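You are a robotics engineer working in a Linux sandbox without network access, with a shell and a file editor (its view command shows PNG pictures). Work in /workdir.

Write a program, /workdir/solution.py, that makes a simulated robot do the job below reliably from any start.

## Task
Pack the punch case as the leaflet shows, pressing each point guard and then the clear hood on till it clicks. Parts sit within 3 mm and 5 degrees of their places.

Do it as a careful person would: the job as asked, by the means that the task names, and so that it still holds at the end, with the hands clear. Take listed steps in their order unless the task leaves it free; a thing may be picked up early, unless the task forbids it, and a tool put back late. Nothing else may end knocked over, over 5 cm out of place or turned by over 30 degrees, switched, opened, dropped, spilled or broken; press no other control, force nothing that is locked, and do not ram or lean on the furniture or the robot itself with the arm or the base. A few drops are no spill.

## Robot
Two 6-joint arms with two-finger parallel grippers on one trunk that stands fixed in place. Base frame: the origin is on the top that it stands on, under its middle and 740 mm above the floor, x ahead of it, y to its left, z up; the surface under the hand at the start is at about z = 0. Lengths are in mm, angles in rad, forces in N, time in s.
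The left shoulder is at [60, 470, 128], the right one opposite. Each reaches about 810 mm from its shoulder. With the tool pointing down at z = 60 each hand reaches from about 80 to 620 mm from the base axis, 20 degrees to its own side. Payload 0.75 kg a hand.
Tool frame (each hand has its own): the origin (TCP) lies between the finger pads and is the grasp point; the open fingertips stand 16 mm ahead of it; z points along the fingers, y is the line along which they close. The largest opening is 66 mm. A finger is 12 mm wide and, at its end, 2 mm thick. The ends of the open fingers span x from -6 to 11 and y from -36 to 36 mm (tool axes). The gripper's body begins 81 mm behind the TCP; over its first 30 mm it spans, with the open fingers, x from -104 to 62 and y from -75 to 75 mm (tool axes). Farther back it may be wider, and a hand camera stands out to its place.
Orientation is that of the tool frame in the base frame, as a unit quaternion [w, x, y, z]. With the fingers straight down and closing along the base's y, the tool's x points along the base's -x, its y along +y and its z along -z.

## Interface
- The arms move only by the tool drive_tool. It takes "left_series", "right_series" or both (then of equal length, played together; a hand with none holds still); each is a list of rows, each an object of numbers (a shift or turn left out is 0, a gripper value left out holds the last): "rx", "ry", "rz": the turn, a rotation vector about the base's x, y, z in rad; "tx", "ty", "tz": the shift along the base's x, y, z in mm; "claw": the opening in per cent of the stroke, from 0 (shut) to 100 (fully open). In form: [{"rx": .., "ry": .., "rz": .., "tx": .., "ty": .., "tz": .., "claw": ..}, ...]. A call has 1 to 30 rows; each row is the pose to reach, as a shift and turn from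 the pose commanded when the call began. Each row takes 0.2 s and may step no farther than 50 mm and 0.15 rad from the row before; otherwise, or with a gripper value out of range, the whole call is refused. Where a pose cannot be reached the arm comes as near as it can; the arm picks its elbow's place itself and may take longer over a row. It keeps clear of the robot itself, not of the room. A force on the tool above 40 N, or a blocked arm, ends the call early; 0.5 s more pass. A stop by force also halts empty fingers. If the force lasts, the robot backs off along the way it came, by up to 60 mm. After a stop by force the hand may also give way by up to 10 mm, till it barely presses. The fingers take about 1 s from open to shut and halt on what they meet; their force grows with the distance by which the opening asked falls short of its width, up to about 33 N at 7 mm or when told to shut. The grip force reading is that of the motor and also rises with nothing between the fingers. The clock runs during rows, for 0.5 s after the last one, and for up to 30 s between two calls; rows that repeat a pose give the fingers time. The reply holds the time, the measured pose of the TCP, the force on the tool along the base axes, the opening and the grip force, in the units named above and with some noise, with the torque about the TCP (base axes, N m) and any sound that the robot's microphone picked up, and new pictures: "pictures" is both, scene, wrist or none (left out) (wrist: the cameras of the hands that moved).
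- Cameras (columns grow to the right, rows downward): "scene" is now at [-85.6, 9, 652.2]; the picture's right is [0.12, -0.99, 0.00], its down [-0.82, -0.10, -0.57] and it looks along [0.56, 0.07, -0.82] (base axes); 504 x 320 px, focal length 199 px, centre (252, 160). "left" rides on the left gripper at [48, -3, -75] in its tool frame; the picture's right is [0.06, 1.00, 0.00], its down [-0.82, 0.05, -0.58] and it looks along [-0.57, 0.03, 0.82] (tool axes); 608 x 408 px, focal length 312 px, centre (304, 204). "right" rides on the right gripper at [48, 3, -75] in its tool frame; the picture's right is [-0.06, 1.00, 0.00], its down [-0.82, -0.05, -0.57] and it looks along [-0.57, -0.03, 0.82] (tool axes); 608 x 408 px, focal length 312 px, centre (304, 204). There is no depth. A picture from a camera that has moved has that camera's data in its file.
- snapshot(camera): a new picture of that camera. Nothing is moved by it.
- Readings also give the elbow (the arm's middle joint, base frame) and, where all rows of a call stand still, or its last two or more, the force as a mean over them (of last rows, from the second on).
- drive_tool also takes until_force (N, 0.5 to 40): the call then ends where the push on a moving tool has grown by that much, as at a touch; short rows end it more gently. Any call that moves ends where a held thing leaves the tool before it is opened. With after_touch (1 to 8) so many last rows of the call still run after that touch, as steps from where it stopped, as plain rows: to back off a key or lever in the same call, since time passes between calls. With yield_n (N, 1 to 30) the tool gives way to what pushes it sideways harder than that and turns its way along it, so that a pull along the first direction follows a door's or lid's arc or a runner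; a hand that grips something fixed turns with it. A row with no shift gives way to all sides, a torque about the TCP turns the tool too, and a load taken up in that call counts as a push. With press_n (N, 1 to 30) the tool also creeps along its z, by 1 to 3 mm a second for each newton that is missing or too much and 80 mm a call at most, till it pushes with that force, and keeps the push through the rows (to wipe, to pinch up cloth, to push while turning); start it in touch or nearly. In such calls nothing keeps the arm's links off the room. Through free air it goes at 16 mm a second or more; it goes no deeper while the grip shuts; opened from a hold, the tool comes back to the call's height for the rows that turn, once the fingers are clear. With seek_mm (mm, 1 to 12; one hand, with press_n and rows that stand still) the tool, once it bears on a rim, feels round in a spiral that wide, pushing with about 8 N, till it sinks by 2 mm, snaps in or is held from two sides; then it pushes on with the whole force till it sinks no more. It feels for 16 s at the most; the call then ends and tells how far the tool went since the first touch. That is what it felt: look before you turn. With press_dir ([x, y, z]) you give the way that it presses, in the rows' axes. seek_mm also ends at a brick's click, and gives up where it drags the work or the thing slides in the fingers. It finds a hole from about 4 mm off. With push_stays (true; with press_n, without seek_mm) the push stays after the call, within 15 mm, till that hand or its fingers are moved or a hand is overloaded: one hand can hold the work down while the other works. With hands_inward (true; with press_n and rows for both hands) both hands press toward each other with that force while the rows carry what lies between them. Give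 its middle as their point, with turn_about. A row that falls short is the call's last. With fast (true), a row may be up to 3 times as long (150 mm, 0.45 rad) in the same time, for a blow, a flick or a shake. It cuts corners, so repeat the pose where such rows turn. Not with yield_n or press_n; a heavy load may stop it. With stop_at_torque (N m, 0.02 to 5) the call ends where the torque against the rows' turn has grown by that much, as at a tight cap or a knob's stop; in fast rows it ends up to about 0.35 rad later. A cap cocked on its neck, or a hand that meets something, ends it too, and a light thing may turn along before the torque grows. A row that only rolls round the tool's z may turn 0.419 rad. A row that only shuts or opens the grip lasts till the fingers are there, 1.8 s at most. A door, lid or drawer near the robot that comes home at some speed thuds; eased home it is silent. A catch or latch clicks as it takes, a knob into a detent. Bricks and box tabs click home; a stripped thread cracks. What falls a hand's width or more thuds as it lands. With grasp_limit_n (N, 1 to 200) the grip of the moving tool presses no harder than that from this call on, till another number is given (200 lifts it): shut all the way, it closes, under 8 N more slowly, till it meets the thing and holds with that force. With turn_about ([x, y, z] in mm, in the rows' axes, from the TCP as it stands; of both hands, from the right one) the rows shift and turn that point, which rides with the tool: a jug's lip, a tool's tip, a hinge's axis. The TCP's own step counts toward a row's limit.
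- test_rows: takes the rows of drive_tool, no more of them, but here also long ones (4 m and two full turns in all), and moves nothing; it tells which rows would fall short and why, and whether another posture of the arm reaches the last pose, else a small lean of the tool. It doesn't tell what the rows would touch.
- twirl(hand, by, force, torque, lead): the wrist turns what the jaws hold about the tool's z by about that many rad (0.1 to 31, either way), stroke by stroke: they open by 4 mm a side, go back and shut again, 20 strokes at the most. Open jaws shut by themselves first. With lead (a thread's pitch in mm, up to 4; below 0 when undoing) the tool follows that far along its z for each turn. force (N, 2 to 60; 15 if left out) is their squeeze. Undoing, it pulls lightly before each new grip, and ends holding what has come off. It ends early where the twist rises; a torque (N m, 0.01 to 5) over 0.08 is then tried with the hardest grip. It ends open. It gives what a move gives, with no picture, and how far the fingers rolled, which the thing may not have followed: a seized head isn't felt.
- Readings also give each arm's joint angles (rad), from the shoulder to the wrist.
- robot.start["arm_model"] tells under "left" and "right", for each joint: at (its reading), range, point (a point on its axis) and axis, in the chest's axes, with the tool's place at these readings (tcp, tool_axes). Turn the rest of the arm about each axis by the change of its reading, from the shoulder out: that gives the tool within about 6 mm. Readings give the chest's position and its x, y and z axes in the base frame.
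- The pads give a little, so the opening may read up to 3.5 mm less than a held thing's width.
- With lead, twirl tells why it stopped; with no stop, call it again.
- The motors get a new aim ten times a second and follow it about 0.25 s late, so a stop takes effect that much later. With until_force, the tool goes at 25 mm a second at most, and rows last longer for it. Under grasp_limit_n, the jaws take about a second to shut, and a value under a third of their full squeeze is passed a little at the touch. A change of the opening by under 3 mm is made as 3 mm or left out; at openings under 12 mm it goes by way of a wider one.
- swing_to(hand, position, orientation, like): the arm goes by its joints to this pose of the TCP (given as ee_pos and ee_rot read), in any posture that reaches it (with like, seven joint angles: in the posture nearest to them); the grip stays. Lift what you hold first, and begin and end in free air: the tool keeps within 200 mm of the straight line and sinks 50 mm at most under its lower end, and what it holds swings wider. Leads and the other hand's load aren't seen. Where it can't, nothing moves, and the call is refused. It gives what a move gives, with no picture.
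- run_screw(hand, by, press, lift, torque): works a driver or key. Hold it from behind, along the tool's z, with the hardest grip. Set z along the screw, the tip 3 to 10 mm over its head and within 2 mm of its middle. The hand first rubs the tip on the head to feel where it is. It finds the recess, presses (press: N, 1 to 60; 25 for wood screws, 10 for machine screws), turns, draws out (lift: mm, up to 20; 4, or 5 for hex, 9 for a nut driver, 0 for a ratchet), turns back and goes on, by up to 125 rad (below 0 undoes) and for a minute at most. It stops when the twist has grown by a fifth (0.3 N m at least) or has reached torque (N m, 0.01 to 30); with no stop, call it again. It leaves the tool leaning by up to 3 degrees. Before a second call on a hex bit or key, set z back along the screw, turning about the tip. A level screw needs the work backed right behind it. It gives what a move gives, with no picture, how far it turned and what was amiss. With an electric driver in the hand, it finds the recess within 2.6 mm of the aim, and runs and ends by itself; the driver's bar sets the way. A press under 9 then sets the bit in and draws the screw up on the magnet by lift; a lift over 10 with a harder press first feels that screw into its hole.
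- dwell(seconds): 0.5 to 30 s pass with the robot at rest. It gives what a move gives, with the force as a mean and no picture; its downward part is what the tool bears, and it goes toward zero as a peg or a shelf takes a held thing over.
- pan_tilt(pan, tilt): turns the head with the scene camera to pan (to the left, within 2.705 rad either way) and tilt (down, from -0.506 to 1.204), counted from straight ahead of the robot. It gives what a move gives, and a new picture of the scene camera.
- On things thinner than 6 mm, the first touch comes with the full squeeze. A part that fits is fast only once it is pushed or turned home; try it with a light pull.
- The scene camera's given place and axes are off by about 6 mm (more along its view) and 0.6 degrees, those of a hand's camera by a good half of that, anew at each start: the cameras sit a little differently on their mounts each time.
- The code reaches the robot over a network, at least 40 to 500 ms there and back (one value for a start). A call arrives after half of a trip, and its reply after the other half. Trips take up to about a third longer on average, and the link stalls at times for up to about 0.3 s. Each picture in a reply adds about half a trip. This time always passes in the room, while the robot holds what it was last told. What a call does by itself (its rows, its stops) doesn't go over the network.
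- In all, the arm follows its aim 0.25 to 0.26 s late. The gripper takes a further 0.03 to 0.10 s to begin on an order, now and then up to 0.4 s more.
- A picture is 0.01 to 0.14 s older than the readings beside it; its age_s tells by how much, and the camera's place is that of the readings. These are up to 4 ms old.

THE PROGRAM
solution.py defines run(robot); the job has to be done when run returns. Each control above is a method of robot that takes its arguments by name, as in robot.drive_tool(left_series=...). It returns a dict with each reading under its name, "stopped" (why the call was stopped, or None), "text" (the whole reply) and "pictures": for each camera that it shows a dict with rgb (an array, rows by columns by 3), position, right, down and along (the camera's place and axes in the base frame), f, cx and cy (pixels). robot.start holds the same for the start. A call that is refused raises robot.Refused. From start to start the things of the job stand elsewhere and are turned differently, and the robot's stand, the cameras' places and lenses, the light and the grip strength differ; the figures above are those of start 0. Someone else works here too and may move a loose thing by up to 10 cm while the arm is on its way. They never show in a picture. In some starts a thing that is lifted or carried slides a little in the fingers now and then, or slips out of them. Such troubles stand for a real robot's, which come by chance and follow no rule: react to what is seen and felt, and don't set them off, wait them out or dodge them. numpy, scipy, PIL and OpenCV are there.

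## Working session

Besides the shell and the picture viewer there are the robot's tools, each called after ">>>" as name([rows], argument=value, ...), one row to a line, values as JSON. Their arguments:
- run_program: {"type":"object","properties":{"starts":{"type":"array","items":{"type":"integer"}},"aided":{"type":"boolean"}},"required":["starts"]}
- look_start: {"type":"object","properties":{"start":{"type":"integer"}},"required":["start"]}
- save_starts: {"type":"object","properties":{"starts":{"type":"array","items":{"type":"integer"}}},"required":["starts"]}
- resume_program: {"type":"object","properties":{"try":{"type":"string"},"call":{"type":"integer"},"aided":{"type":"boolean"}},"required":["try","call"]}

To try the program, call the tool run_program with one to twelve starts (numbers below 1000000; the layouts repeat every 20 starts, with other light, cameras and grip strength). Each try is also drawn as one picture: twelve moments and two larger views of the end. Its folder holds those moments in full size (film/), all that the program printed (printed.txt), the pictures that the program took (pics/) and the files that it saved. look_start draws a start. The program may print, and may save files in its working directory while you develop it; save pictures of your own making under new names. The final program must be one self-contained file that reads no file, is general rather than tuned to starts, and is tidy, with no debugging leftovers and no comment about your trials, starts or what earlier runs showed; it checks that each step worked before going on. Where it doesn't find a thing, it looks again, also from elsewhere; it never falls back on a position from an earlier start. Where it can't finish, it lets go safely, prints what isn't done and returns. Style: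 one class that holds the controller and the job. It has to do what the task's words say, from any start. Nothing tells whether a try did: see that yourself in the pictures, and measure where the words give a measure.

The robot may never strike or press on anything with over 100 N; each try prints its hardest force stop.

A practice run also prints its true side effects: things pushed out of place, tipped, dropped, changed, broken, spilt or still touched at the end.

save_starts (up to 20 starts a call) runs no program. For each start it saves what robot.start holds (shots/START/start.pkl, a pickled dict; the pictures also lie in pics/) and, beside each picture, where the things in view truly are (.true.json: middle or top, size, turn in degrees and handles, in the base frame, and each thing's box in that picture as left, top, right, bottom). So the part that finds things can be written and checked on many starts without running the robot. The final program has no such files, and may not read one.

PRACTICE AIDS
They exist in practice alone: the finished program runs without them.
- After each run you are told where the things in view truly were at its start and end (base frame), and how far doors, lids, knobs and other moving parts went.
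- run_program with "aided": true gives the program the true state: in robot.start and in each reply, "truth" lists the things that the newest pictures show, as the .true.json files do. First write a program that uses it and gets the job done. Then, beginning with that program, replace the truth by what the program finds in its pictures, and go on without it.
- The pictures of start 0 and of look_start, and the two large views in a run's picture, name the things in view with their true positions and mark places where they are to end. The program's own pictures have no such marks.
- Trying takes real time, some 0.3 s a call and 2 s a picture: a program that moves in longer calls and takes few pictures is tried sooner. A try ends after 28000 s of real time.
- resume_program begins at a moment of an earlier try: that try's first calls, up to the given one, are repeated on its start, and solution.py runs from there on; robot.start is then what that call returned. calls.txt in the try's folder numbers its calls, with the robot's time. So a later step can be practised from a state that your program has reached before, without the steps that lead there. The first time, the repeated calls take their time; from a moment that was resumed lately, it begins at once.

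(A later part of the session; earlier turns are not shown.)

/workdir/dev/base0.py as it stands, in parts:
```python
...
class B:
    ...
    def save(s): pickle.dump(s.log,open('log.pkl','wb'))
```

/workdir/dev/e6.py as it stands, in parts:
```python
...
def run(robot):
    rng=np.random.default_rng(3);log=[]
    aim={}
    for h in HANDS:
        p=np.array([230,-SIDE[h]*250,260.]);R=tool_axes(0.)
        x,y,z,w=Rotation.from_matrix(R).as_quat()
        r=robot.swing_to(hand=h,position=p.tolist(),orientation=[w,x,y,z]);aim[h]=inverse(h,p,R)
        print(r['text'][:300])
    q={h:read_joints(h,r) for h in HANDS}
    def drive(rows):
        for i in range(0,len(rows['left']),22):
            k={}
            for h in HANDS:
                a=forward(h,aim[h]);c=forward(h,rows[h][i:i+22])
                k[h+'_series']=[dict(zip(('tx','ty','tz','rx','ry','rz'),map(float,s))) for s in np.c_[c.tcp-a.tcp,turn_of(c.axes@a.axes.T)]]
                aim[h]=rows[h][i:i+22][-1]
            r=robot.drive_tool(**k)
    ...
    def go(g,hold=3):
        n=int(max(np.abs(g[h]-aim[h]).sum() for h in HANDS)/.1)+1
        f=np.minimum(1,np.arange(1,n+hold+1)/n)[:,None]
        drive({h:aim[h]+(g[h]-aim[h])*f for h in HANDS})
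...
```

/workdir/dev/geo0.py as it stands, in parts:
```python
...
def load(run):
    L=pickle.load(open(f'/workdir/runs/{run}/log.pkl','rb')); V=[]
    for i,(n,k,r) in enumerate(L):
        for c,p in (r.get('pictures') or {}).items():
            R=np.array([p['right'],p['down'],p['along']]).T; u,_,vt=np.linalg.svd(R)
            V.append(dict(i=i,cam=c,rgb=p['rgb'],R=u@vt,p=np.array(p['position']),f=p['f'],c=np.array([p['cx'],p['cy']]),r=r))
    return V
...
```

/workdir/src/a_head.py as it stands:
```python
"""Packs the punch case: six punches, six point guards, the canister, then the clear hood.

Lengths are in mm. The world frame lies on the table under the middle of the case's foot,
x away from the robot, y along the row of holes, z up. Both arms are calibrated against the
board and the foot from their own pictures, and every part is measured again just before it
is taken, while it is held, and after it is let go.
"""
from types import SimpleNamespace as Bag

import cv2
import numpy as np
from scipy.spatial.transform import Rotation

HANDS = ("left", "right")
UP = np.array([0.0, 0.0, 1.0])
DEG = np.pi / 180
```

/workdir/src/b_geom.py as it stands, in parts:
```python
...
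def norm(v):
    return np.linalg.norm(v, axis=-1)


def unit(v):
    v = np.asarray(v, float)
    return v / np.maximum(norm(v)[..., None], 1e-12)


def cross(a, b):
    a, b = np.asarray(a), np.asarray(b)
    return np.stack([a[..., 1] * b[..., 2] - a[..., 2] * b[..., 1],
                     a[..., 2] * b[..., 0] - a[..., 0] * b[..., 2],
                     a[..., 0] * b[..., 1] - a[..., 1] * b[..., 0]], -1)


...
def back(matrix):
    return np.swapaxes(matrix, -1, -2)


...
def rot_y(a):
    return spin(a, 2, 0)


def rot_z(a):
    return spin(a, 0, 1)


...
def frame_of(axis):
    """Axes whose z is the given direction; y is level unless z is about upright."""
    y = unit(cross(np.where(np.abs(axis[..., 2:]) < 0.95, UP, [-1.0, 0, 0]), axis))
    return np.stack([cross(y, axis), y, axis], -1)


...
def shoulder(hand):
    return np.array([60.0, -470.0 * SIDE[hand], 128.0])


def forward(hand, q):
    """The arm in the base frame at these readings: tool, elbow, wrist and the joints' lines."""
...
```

```bash
cd /workdir/dev; cat > t2.py <<'E'
from off import *
np.set_printoptions(precision=1,suppress=True,linewidth=190)
for run in('008_start2','008_start5'):
  L=pickle.load(open(f'/workdir/runs/{run}/log.pkl','rb'))
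  for h in HANDS:
    A=np.array([l[0][h] for l in L]);Q=np.array([l[1][h] for l in L]);E=(A-Q)*1e3
    dA=np.diff(A,axis=0,prepend=A[:1])*1e3;dQ=np.diff(Q,axis=0,prepend=Q[:1])*1e3
    a=forward(h,Q);top=shoulder(h)
    print(run,h)
    for j in range(6):
        piv=[top,top,a.elbow,a.wrist,a.wrist,a.wrist][j]
        lev=lambda v:(a.lines[:,j]*cross(v,-UP)).sum(1)
        X=np.c_[np.sign(dA[:,j]),np.ones(len(A)),lev(a.axes[...,0]),lev(a.axes[...,2]),lev(unit(a.wrist-a.elbow))*(j<3),lev(unit(a.elbow-top))*(j<2)]
        m=(np.abs(dQ[:,j])>4)&(np.abs(dQ[:,j])<60)&(dA[:,j]!=0)
        x=np.linalg.lstsq(X[m],E[m,j],rcond=1e-3)[0];res=E[:,j]-X@x
        big=np.abs(dQ[:,j])>100
        print(j,x,'res %.1f'%res[m].std(),'big along %.1f sd %.1f'%((res*X[:,0])[big].mean(),res[big].std()),'creep',dQ[dA[:,j]==0,j][1:])
L=pickle.load(open(f'/workdir/runs/008_start5/log.pkl','rb'));h='left'
A=np.array([l[0][h] for l in L]);Q=np.array([l[1][h] for l in L]);E=(A-Q)*1e3;dA=np.diff(A,axis=0)*1e3;dQ=np.diff(Q,axis=0)*1e3
for i in range(20):print(dA[i].round(),dQ[i],E[i+1])
E
python3 t2.py
```

```text
008_start2 left
0 [ 2.  -0.9  0.   0.   0.   0. ] res 2.2 big along 1.6 sd 2.5 creep [-0.6 -0.3 -0.1  0.3  0.1  0.7]
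1 [ 12.3  -1.7  -0.3  -1.8 -11.5 -21.5] res 2.6 big along 1.2 sd 2.5 creep [ 0.4 -1.7 -1.8 -1.2 -1.6 -1.5]
2 [  7.6 -21.7   0.2  -2.5  16.8   0. ] res 2.5 big along 0.4 sd 2.8 creep [ 2.5  2.6  2.9 -3.6 -2.9  0.6]
3 [ 2.  -0.7  1.4 -8.1  0.   0. ] res 2.1 big along 0.6 sd 2.1 creep [-0.5 -0.2 -0.1 -0.5 -0.   0.3]
4 [ 3.2 -0.7  1.  -5.   0.   0. ] res 2.5 big along -0.1 sd 3.0 creep [-0.3 -1.5 -1.7  1.9  0.6  1.2]
5 [ 2.6 -1.6  6.5  0.   0.   0. ] res 3.6 big along 2.4 sd 3.8 creep [ 0.2 -0.2 -0.  -0.3 -0.7  0.1]
008_start2 right
0 [ 2.7 -0.1  0.   0.   0.   0. ] res 2.2 big along 0.3 sd 2.7 creep [-0.1 -0.9  0.6 -0.4  0.3  0.1]
1 [ 13.5   7.9  -1.   -2.1 -20.6 -18.6] res 2.9 big along 1.6 sd 2.8 creep [ 1.9 -1.6 -2.2 -1.   0.6  0.5]
2 [ 6.5 -6.7 -0.7  0.3 -0.2  0. ] res 2.2 big along 0.4 sd 2.5 creep [ 0.5  0.1 -0.7 -1.3  1.9 -1.5]
3 [ 2.3  0.9  1.2 -7.8  0.   0. ] res 3.8 big along 0.6 sd 4.4 creep [ 0.   1.  -0.  -0.7  0.2  0. ]
4 [ 4.  -0.8  1.5 -6.7  0.   0. ] res 2.7 big along 0.5 sd 2.5 creep [-0.6 -0.9 -1.   0.3 -1.3  0.1]
5 [ 2.2 -0.2 12.7  0.   0.   0. ] res 4.8 big along 1.9 sd 5.4 creep [ 0.1  0.4  0.   0.2  0.  -0. ]
008_start5 left
0 [ 2.6 -0.8  0.   0.   0.   0. ] res 3.0 big along 0.4 sd 2.3 creep [-0.1 -0.2 -0.1 -0.2 -0.4  1. ]
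1 [ 13.6  34.8   0.1  -1.  -49.3 -19.9] res 3.1 big along 1.0 sd 2.8 creep [ 1.3 -0.9 -1.  -0.9 -0.6 -1.2]
2 [  7.1 -30.9   0.2  -1.8  26.    0. ] res 3.0 big along 0.9 sd 3.0 creep [ 1.8  1.4  1.5 -2.8 -3.7  0.4]
3 [ 2.2 -0.5  0.5 -8.5  0.   0. ] res 2.2 big along -0.4 sd 1.7 creep [-0.4 -0.1 -0.1  0.5  0.   0.4]
4 [ 3.3 -1.2  0.5 -8.1  0.   0. ] res 3.0 big along -0.8 sd 2.6 creep [-0.2 -0.1 -0.   0.6  1.1  1.4]
5 [ 2.8 -1.3 13.8  0.   0.   0. ] res 3.6 big along 0.7 sd 3.2 creep [-0.5 -0.1 -0.   0.9 -0.2  0.2]
008_start5 right
0 [2.1 0.6 0.  0.  0.  0. ] res 3.4 big along 0.4 sd 2.2 creep [ 0.  -0.9  0.4 -1.2  1.   1. ]
1 [ 13.9  20.8   0.1  -1.6 -34.4 -21.5] res 3.0 big along 0.6 sd 3.8 creep [ 0.8 -1.7 -0.6 -2.5  0.2 -0. ]
2 [  7.3 -29.2   1.2  -1.3  23.3   0. ] res 3.6 big along 0.1 sd 3.3 creep [ 1.6 -1.4 -2.1 -1.4  2.4 -0.4]
3 [ 2.   0.1  1.  -9.1  0.   0. ] res 3.5 big along 0.0 sd 4.3 creep [-0.  -0.6  0.   0.4 -0.1 -0.4]
4 [ 2.8 -0.5  1.3 -5.6  0.   0. ] res 3.5 big along -0.3 sd 2.6 creep [-1.3 -0.2 -1.7  0.4 -0.2 -0. ]
5 [ 2.4  0.6 -1.6  0.   0.   0. ] res 5.4 big along 0.9 sd 5.8 creep [ 0.3 -0.2 -2.6 -0.1 -0.1 -0.5]
[ 15.  15.  15. -38. -30.  30.] [ 14.8  16.7  12.7 -33.4 -29.8  38.4] [ 1.6 -0.8  0.2  3.1 -2.  -2.7]
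[ 15.  15.  15. -30. -30.  30.] [ 14.3  13.2  13.8 -30.5 -25.8  27.7] [ 2.3  0.9  1.4  3.6 -6.2 -0.5]
[-15.   5.   5. -10. -10. -18.] [-14.3   2.8   9.8 -10.1 -12.1 -20.6] [ 1.6  3.1 -3.4  3.7 -4.2  2.2]
[-1.  1.  1. -2. -2. -2.] [ 0.4  0.8  0.4 -0.5 -1.9 -0.1] [ 0.1  3.3 -2.8  2.1 -4.3  0.2]
[-1.  1.  1. -2. -2. -2.] [-1.3  0.6  2.5  0.6 -3.2 -1.5] [ 0.4  3.7 -4.3 -0.4 -3.1 -0.2]
[0. 0. 0. 0. 0. 0.] [-0.1  1.3  1.8 -0.4 -0.2 -0.5] [ 0.5  2.4 -6.1 -0.  -2.9  0.3]
[-216. -256.  258. -229.  348. -790.] [-213.8 -231.7  253.7 -227.7  334.9 -788.3] [ -1.9 -21.7  -2.1  -1.4   9.9  -1.2]
[-15. -15. -31.  38.  30. -30.] [ -9.   -8.9 -23.7  30.6  34.3 -24.9] [ -7.9 -27.8  -9.4   6.    5.5  -6.3]
[-15. -15. -15.  30.  30. -30.] [-19.2 -17.3 -11.8  31.6  30.3 -32.9] [ -3.7 -25.5 -12.6   4.3   5.3  -3.4]
[ -5.  37.  21.  10. -18. -10.] [ -2.3  17.1   2.2   8.4 -15.3  -5.2] [-6.3 -5.6  6.2  6.   2.6 -8.2]
[-1.  1.  1.  2. -2. -2.] [-2.9  1.1  1.2  3.5 -0.4 -7.2] [-4.5 -5.6  6.1  4.4  1.  -3. ]
[-1.  1.  1.  2. -2. -2.] [-1.7  0.4  2.1  0.3  0.2 -1.4] [-3.7 -5.   5.   6.2 -1.2 -3.6]
[    5.   267.  -410.  -323.  -352. -1693.] [    0.6   262.2  -387.   -315.2  -350.5 -1694.9] [  0.6   0.2 -17.8  -1.2  -2.6  -1.5]
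[-25. -47. -15. -30. -30.  38.] [-26.5  -9.4 -19.8 -30.3 -30.7  31.6] [  2.1 -37.4 -13.1  -0.9  -1.9   5. ]
[-15. -15. -15. -30. -30.  30.] [-16.4 -15.4 -12.4 -26.9 -27.5  26.7] [  3.5 -37.  -15.7  -3.9  -4.4   8.3]
[-5. 37. -5. 18. 18. 10.] [-3.  -0.4 -6.4 15.2 10.   8.5] [  1.4   0.5 -14.3  -1.1   3.7   9.8]
[-1.  1. -1.  2.  2.  2.] [-0.2  0.1 -0.6  0.1 -0.1  0.4] [  0.7   1.4 -14.7   0.7   5.8  11.4]
[-1.  1. -1.  2.  2.  2.] [-0.1  0.9 -0.9  3.6  2.6  2.2] [ -0.2   1.5 -14.7  -0.9   5.2  11.2]
[  263.    -8.   201.  -251.  -364. -1504.] [  260.3     3.9   183.7  -250.   -353.2 -1490.2] [  2.6 -10.5   2.4  -1.8  -5.4  -2.4]
[ 15. -15. -31. -30. -30.  38.] [ 15.4  -0.9 -24.  -29.6 -23.2  33.4] [  2.2 -24.6  -4.6  -2.2 -12.2   2.2]
```

```bash
cd /workdir/dev; python3 - <<'E'
s=open('e6.py').read()
i=s.index("    try:\n")
s=s[:i]+'''    try:
        for sg in(1,-1,1):
            go({h:aim[h]+sg*2.5*B for h in HANDS})
            for k in range(44):
                go({'left':aim['left']+sg*.0005,'right':aim['right']+sg*.0005*np.array([1,0,0,0,2,0])},2)
    finally:pickle.dump(log,open('log.pkl','wb'))
'''
s=s.replace("        print(r['text'][:300])\n","")
open('e7.py','w').write(s)
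E
cat ../src/a_head.py ../src/b_geom.py e7.py > ../solution.py
cat > plot.py <<'E'
import numpy as np,cv2
from PIL import Image
COL=[(200,0,0),(0,140,0),(0,0,220),(200,120,0),(160,0,160),(0,150,150),(0,0,0),(120,120,120)]
def plot(series,title='',w=600,h=330,line=True):
    im=np.full((h,w,3),255,np.uint8);X=np.concatenate([s[0] for s in series]);Y=np.concatenate([s[1] for s in series])
    x0,x1,y0,y1=np.nanmin(X),np.nanmax(X)+1e-9,np.nanmin(Y),np.nanmax(Y)+1e-9
    fx=lambda x:45+(x-x0)/(x1-x0)*(w-55);fy=lambda y:h-22-(y-y0)/(y1-y0)*(h-42)
    def ticks(a,b):
        s=10**np.floor(np.log10((b-a)/5));s*=[k for k in(1,2,5,10) if (b-a)/(s*k)<=9][0];return np.arange(np.ceil(a/s)*s,b,s)
    for t in ticks(x0,x1):cv2.line(im,(int(fx(t)),18),(int(fx(t)),h-20),(225,)*3);cv2.putText(im,'%g'%round(t,6),(int(fx(t))-10,h-6),0,.38,(0,0,0))
    for t in ticks(y0,y1):cv2.line(im,(42,int(fy(t))),(w,int(fy(t))),(225,)*3);cv2.putText(im,'%g'%round(t,6),(2,int(fy(t))+4),0,.38,(0,0,0))
    for (x,y),c in zip(series,COL*3):
        P=np.c_[fx(np.asarray(x,float)),fy(np.asarray(y,float))];P=np.rint(P[np.isfinite(P).all(1)]).astype(np.int32)
        if line:cv2.polylines(im,[P],False,c,1,cv2.LINE_AA)
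        for p in P:cv2.circle(im,tuple(p),2,c,-1)
    cv2.putText(im,title,(50,13),0,.45,(0,0,0));return im
def show(ims,cols,f='/workdir/v/m.png'):
    ims=list(ims)
    while len(ims)%cols:ims.append(ims[0]*0)
    Image.fromarray(np.vstack([np.hstack(ims[i:i+cols]) for i in range(0,len(ims),cols)])).save(f)
E
```

```text
(no output)
```

>>> run_program(starts=[5])

```text
start 5: the program ran to its end; ended at 191 s after 137 calls; force stops 0; side effects: none; picture: runs/009_start5/film.png
truly, at the start (base frame, mm): small order punch middle [264.0, 167.0, 48.0], turned -90.0 degrees; small order punch middle [316.0, 215.0, 48.0], turned -90.0 degrees; medium order punch middle [264.0, 263.0, 48.0], turned -90.0 degrees; medium order punch middle [316.0, 167.0, 48.0], turned -90.0 degrees; large order punch middle [264.0, 215.0, 48.0], turned -90.0 degrees; large order punch middle [272.0, 345.0, 10.0], turned 178.0 degrees; silica gel canister middle [463.0, -195.0, 20.0], turned 23.0 degrees; yellow point guard middle [154.0, -39.0, 8.0], turned -37.0 degrees; yellow point guard middle [323.0, -184.0, 20.0], turned 164.0 degrees; green point guard middle [337.0, -298.0, 10.0], turned 174.0 degrees; green point guard middle [280.0, -212.0, 24.0], turned -17.0 degrees; clear case hood middle [412.0, 34.0, 38.0], turned 94.0 degrees; case foot middle [290.0, 10.0, 27.0], turned -90.0 degrees; punch case board middle [310.0, 10.0, 11.0], turned -90.0 degrees; punch case leaflet middle [575.0, 10.0, 133.0], turned -90.0 degrees
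truly, at the end (base frame, mm): small order punch middle [264.0, 167.0, 48.0], turned -90.0 degrees; small order punch middle [316.0, 215.0, 48.0], turned -90.0 degrees; medium order punch middle [264.0, 263.0, 48.0], turned -90.0 degrees; medium order punch middle [316.0, 167.0, 48.0], turned -90.0 degrees; large order punch middle [264.0, 215.0, 48.0], turned -90.0 degrees; large order punch middle [272.0, 345.0, 10.0], turned 178.0 degrees; silica gel canister middle [463.0, -195.0, 20.0], turned 23.0 degrees; red point guard middle [229.0, -104.0, 19.0], turned 65.0 degrees; yellow point guard middle [154.0, -39.0, 8.0], turned -37.0 degrees; yellow point guard middle [323.0, -184.0, 20.0], turned 164.0 degrees; green point guard middle [337.0, -298.0, 10.0], turned 174.0 degrees; green point guard middle [280.0, -212.0, 24.0], turned -17.0 degrees; clear case hood middle [412.0, 34.0, 38.0], turned 94.0 degrees; case foot middle [290.0, 10.0, 27.0], turned -90.0 degrees; punch case board middle [310.0, 10.0, 11.0], turned -90.0 degrees; punch case leaflet middle [575.0, 10.0, 133.0], turned -90.0 degrees
```

```bash
cd /workdir/dev; cat > t3.py <<'E'
from off import *
from plot import *
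L=pickle.load(open(sorted(glob.glob('/workdir/runs/*_start5'))[-1]+'/log.pkl','rb'));ims=[]
for h,J in(('left',range(6)),('right',(0,4,1))):
    A=np.array([l[0][h] for l in L]);Q=np.array([l[1][h] for l in L]);A,Q=(A-Q[0])*1e3,(Q-Q[0])*1e3
    for j in J:ims.append(plot([(A[i:i+45,j],Q[i:i+45,j]) for i in(0,45,90)],f'{h} {j}'))
show(ims,3)
E
python3 t3.py
```

```text
(no output)
```

View /workdir/v/m.png

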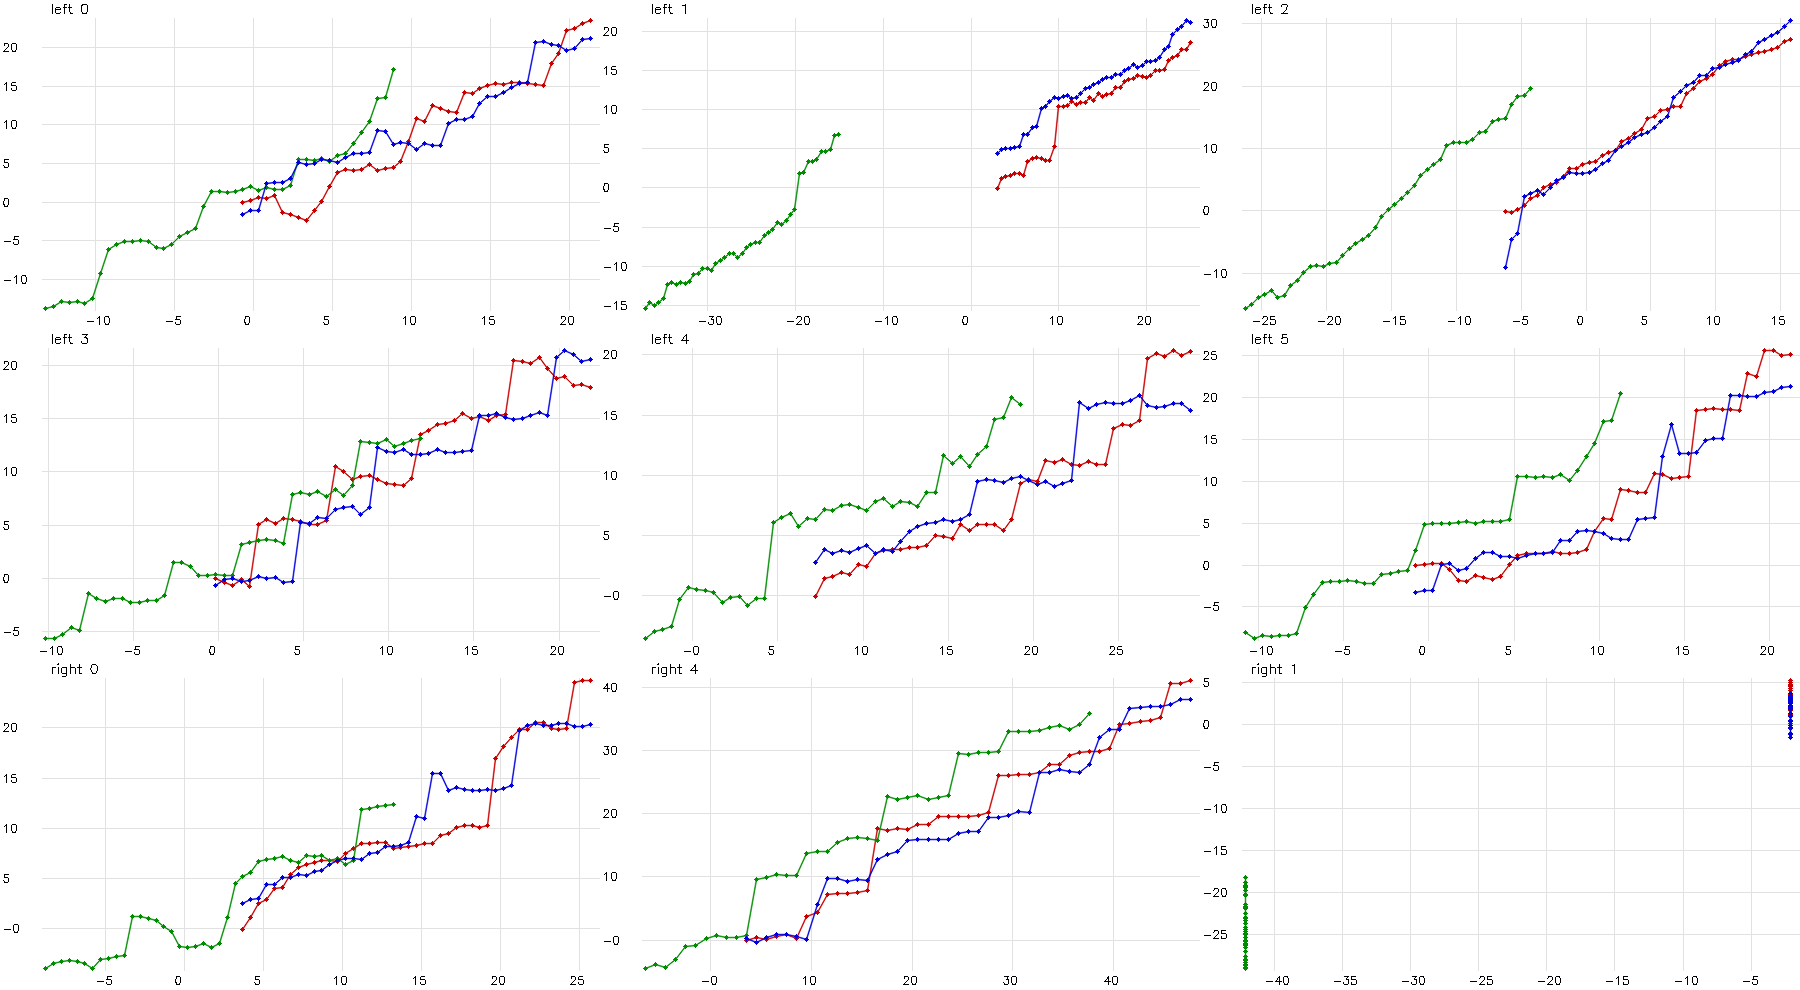

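```bash
cd /workdir
python3 - <<'E'
import pickle,numpy as np
for n in range(20):
    s=pickle.load(open(f'/workdir/shots/{n}/start.pkl','rb'));print(n,s['left_ee_pos'],s['right_ee_pos'],s['head pan, tilt'],np.round(s['pictures']['scene']['position']),s['pictures']['scene']['f'],s['pictures']['scene']['rgb'].shape,s['chest position'])
E
cat > src/d_room.py <<'E'

# ---------------------------------------------------------------- what the arms may hit

def box(centre, half, axes=np.eye(3)):
    return Bag(centre=np.array(centre, float), half=np.array(half, float), axes=axes)


def rod(start, end, radius):
    start, end = np.array(start, float), np.array(end, float)
    return box((start + end) / 2, [radius, norm(end - start) / 2], frame_of(unit(end - start)))


def gap_to(solid, points):
    """Distance of points from a box or a rod; negative inside."""
    local = np.abs((points - solid.centre) @ solid.axes)
    if len(solid.half) == 2:
        local = np.stack([np.hypot(local[..., 0], local[..., 1]), local[..., 2]], -1)
    out = local - solid.half
    return norm(np.maximum(out, 0)) + np.minimum(out.max(-1), 0)


def hides(solid, eye, points):
    """True where the solid stands between the eye and the points."""
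    half = solid.half if len(solid.half) == 3 else solid.half[[0, 0, 1]] * [0.9, 0.9, 1]
    start, way = (eye - solid.centre) @ solid.axes, (points - eye) @ solid.axes + 1e-9
    near, far = (-np.sign(way) * half - start) / way, (np.sign(way) * half - start) / way
    return np.maximum(near.max(-1), 0) < np.minimum(far.min(-1), 1 - 1.5 / norm(way))


BOARD = box([20, 0, 6], [130, 290, 6])
RACK = box([0, 205, 17], [44, 66, 5])
BLOCK = box([0, 0, 27], [21.5, 102.5, 15])
FIXTURES = [BOARD, RACK, BLOCK, box([0, 0, 16], [29, 110, 4]),
            box([0, 0, 14], [37.5, 67, 2.5]), box([0, 0, 14], [17.5, 118.5, 2.5])]


def leaflet_solid(edge, yaw, half_width):
    """The leaflet's easel, which leans back from the middle of its lower edge."""
    axes = rot_z(yaw) @ rot_y(30 * DEG)
    return box(edge + axes @ [20, 0, 153], [20, half_width, 156], axes)


def robot_stand(world):
    """The camera's mast and the arms' feet."""
    rods = [([0, 0, 0], [0, 0, 110], 50), ([0, 0, 110], [-85, 0, 650], 36)]
    for x, y, _ in map(shoulder, HANDS):
        rods += [([x, y, 0], [x, y, 22], 105), ([x, y, 0], [x, y, 170], 66)]
    return [rod((a - world.origin) @ world.axes, (b - world.origin) @ world.axes, r) for a, b, r in rods]


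# Sections of a finger in tool axes: z, its span in x, and its span in y beyond the pad's face.
FINGER = np.array([[15, -1, 9, 0, 2], [8, -3, 10, 0.5, 5], [0, -6, 11, 1.3, 8], [-10, -10, 13, 2.5, 13],
                   [-20, -14, 15, 4, 18], [-31, -18, 18, 5, 22], [-43, -23, 25, 6, 26],
                   [-54, -26, 28, 7, 28], [-66, -20, 20, 7, 29]])
# Balls (x, y, z, radius) that cover the rail, the camera, the bracket and the wrist.
GRIPPER = np.array([[x, y, -86, 17] for x in (-9, 9) for y in (-64, -38, -13, 13, 38, 64)]
                   + [[50, 0, -82, 14], [30, 0, -88, 9], [-28, 0, -100, 20], [-58, 0, -128, 22]]
                   + [[-92, y, z, 24] for y in (-8, 8) for z in (-116, -136)]
                   + [[-5, 0, -118, 30], [0, 0, -160, 36], [0, 0, -200, 42]], float)


def finger_balls(opening):
    z, x0, x1, inner, outer = FINGER.T
    radius, y = (outer - inner) / 2, (opening + inner + outer) / 2
    return np.vstack([np.c_[x, side * y, z, radius] for side in (-1, 1)
                      for x in (x0 + 0.7 * radius, (x0 + x1) / 2, x1 - 0.7 * radius)])


def arm_balls(pose, tool_balls):
    """Centres and radii of the balls on the tool and along the forearm."""
    on_tool = pose.tcp[..., None, :] + tool_balls[:, :3] @ back(pose.axes)
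    steps = np.linspace(0, 0.85, 6)[:, None]
    on_forearm = pose.elbow[..., None, :] + steps * (pose.wrist - pose.elbow)[..., None, :]
    return np.concatenate([on_tool, on_forearm], -2), np.r_[tool_balls[:, 3], 50, [38] * 5]


def arm_solids(pose, opening):
    """The whole arm as a few boxes and rods."""
    blocks = [([2, 0, -5], [13, opening / 2 + 13, 21]), ([1, 0, -50], [27, opening / 2 + 29, 26]),
              ([0, 0, -86], [22, 78, 13]), ([40, 0, -83], [22, 9, 10]), ([-57, 0, -126], [58, 25, 31])]
    solids = [box(pose.tcp + pose.axes @ at, half, pose.axes) for at, half in blocks]
    beyond = 35 * unit(pose.wrist - pose.elbow)
    return solids + [rod(pose.tcp - 98 * pose.axes[:, 2], pose.wrist, 36),
                     rod(pose.elbow - beyond, pose.wrist + beyond, 42), rod(pose.shoulder, pose.elbow, 55)]


def clearance(pose, tool_balls, solids, enough=40.0):
    """For each pose the arm's least distance from the table, the solids and its own forearm."""
    centres, radii = arm_balls(pose, tool_balls)
    least = np.minimum((centres[..., 2] - radii).min(-1), enough)
    for solid in solids:
        near = gap_to(solid, pose.tcp - 70 * pose.axes[..., 2]) < 200 + enough
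        near |= (gap_to(solid, centres[..., -6:, :]) < 90 + enough).any(-1)
        if near.any():
            least[near] = np.minimum(least[near], (gap_to(solid, centres[near]) - radii).min(-1))
    forearm = unit(pose.elbow - pose.wrist)[..., None, :]
    lumps = pose.tcp[..., None, :] + GRIPPER[:-3, :3] @ back(pose.axes) - pose.wrist[..., None, :]
    off_forearm = norm(lumps - forearm * np.maximum((lumps * forearm).sum(-1, keepdims=True), 0))
    own = (off_forearm - GRIPPER[:-3, 3] - 30).min(-1)
    return np.where(own < 0, np.minimum(least, own), least)

E
```

```text
0 [317.6, 156.9, 231.1] [328.8, -132.1, 265.2] [0.122, 0.969] [-86.   9. 652.] 198.9 (320, 504, 3) [0.1, -0.1, 128.0]
1 [334.8, 117.3, 259.2] [315.8, -161.2, 280.5] [-0.18, 1.108] [-96. -12. 642.] 203.8 (320, 504, 3) [0.2, -0.2, 127.9]
2 [320.8, 150.5, 230.5] [345.5, -79.6, 230.4] [0.188, 0.908] [-83.  15. 657.] 233.1 (320, 504, 3) [-0.1, -0.1, 128.1]
3 [306.2, 178.8, 282.6] [318.7, -155.4, 273.8] [0.333, 1.073] [-96.  22. 645.] 227.4 (320, 504, 3) [-0.1, 0.0, 128.1]
4 [350.5, 55.3, 230.2] [353.8, -305.6, 259.4] [0.206, 1.182] [-102.   12.  638.] 247.6 (320, 504, 3) [-0.1, -0.1, 128.1]
5 [340.5, 99.0, 230.4] [326.9, -135.8, 230.6] [0.019, 0.866] [-79.   2. 660.] 192.3 (320, 504, 3) [0.0, -0.1, 128.1]
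6 [365.7, 204.1, 231.2] [313.1, -165.7, 232.0] [-0.206, 1.157] [-100.  -13.  639.] 205.8 (320, 504, 3) [0.0, 0.1, 128.2]
7 [323.2, 145.5, 230.8] [316.1, -160.9, 288.1] [0.161, 0.878] [-81.  13. 659.] 245.0 (320, 504, 3) [0.0, -0.1, 127.8]
8 [304.7, 181.1, 275.6] [280.9, -73.3, 266.0] [0.133, 1.035] [-90.   9. 647.] 205.2 (320, 504, 3) [-0.0, -0.1, 127.9]
9 [327.2, 135.9, 231.0] [311.2, -169.1, 251.4] [0.086, 1.052] [-91.   6. 646.] 259.0 (320, 504, 3) [0.1, -0.1, 128.2]
10 [343.5, 88.8, 229.3] [353.0, -224.9, 231.6] [0.291, 0.958] [-88.  22. 653.] 197.3 (320, 504, 3) [0.1, 0.0, 128.1]
11 [316.1, 160.2, 231.4] [310.1, -171.4, 262.4] [0.307, 1.124] [-99.  19. 641.] 230.2 (320, 504, 3) [0.0, -0.1, 128.0]
12 [289.7, 19.6, 229.5] [271.7, -228.0, 334.3] [-0.056, 1.201] [-102.   -3.  637.] 214.1 (320, 504, 3) [0.0, -0.1, 127.8]
13 [329.6, 130.1, 230.9] [332.5, -121.9, 230.0] [0.103, 1.061] [-92.   7. 646.] 230.4 (320, 504, 3) [0.1, 0.1, 127.9]
14 [320.0, 152.1, 232.0] [315.8, -161.1, 271.8] [0.108, 1.037] [-90.   8. 647.] 250.9 (320, 504, 3) [0.1, 0.0, 128.1]
15 [331.8, 124.9, 230.4] [266.8, -112.9, 285.9] [0.161, 0.857] [-80.  13. 661.] 229.5 (320, 504, 3) [-0.1, 0.1, 128.1]
16 [343.6, 88.0, 230.0] [309.8, -171.4, 231.2] [0.079, 0.972] [-86.   6. 652.] 208.7 (320, 504, 3) [-0.0, 0.0, 128.0]
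17 [341.1, 94.6, 230.6] [343.8, -238.6, 232.2] [-0.031, 0.997] [-87.  -2. 650.] 191.7 (320, 504, 3) [0.1, 0.1, 127.9]
18 [326.9, 136.8, 231.1] [268.6, -108.7, 289.0] [0.185, 1.035] [-91.  13. 647.] 238.2 (320, 504, 3) [-0.1, 0.1, 128.0]
19 [351.5, 49.7, 229.3] [440.3, -357.0, 231.9] [-0.01, 0.963] [-85.  -1. 653.] 261.6 (320, 504, 3) [-0.2, -0.0, 127.9]
```

```bash
cd /workdir && ls -la src && wc -l src/* && tail -5 src/d_room.py
```

```text
total 40
drwxr-xr-x 2 agent agent 4096 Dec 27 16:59 .
drwxr-xr-x 9 agent agent 4096 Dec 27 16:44 ..
-rw-r--r-- 1 agent agent  616 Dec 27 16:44 a_head.py
-rw-r--r-- 1 agent agent 6910 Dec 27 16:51 b_geom.py
-rw-r--r-- 1 agent agent 9629 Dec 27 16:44 c_view.py
-rw-r--r-- 1 agent agent 5148 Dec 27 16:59 d_room.py
   17 src/a_head.py
  188 src/b_geom.py
  202 src/c_view.py
  101 src/d_room.py
  508 total
    lumps = pose.tcp[..., None, :] + GRIPPER[:-3, :3] @ back(pose.axes) - pose.wrist[..., None, :]
    off_forearm = norm(lumps - forearm * np.maximum((lumps * forearm).sum(-1, keepdims=True), 0))
    own = (off_forearm - GRIPPER[:-3, 3] - 30).min(-1)
    return np.where(own < 0, np.minimum(least, own), least)
```

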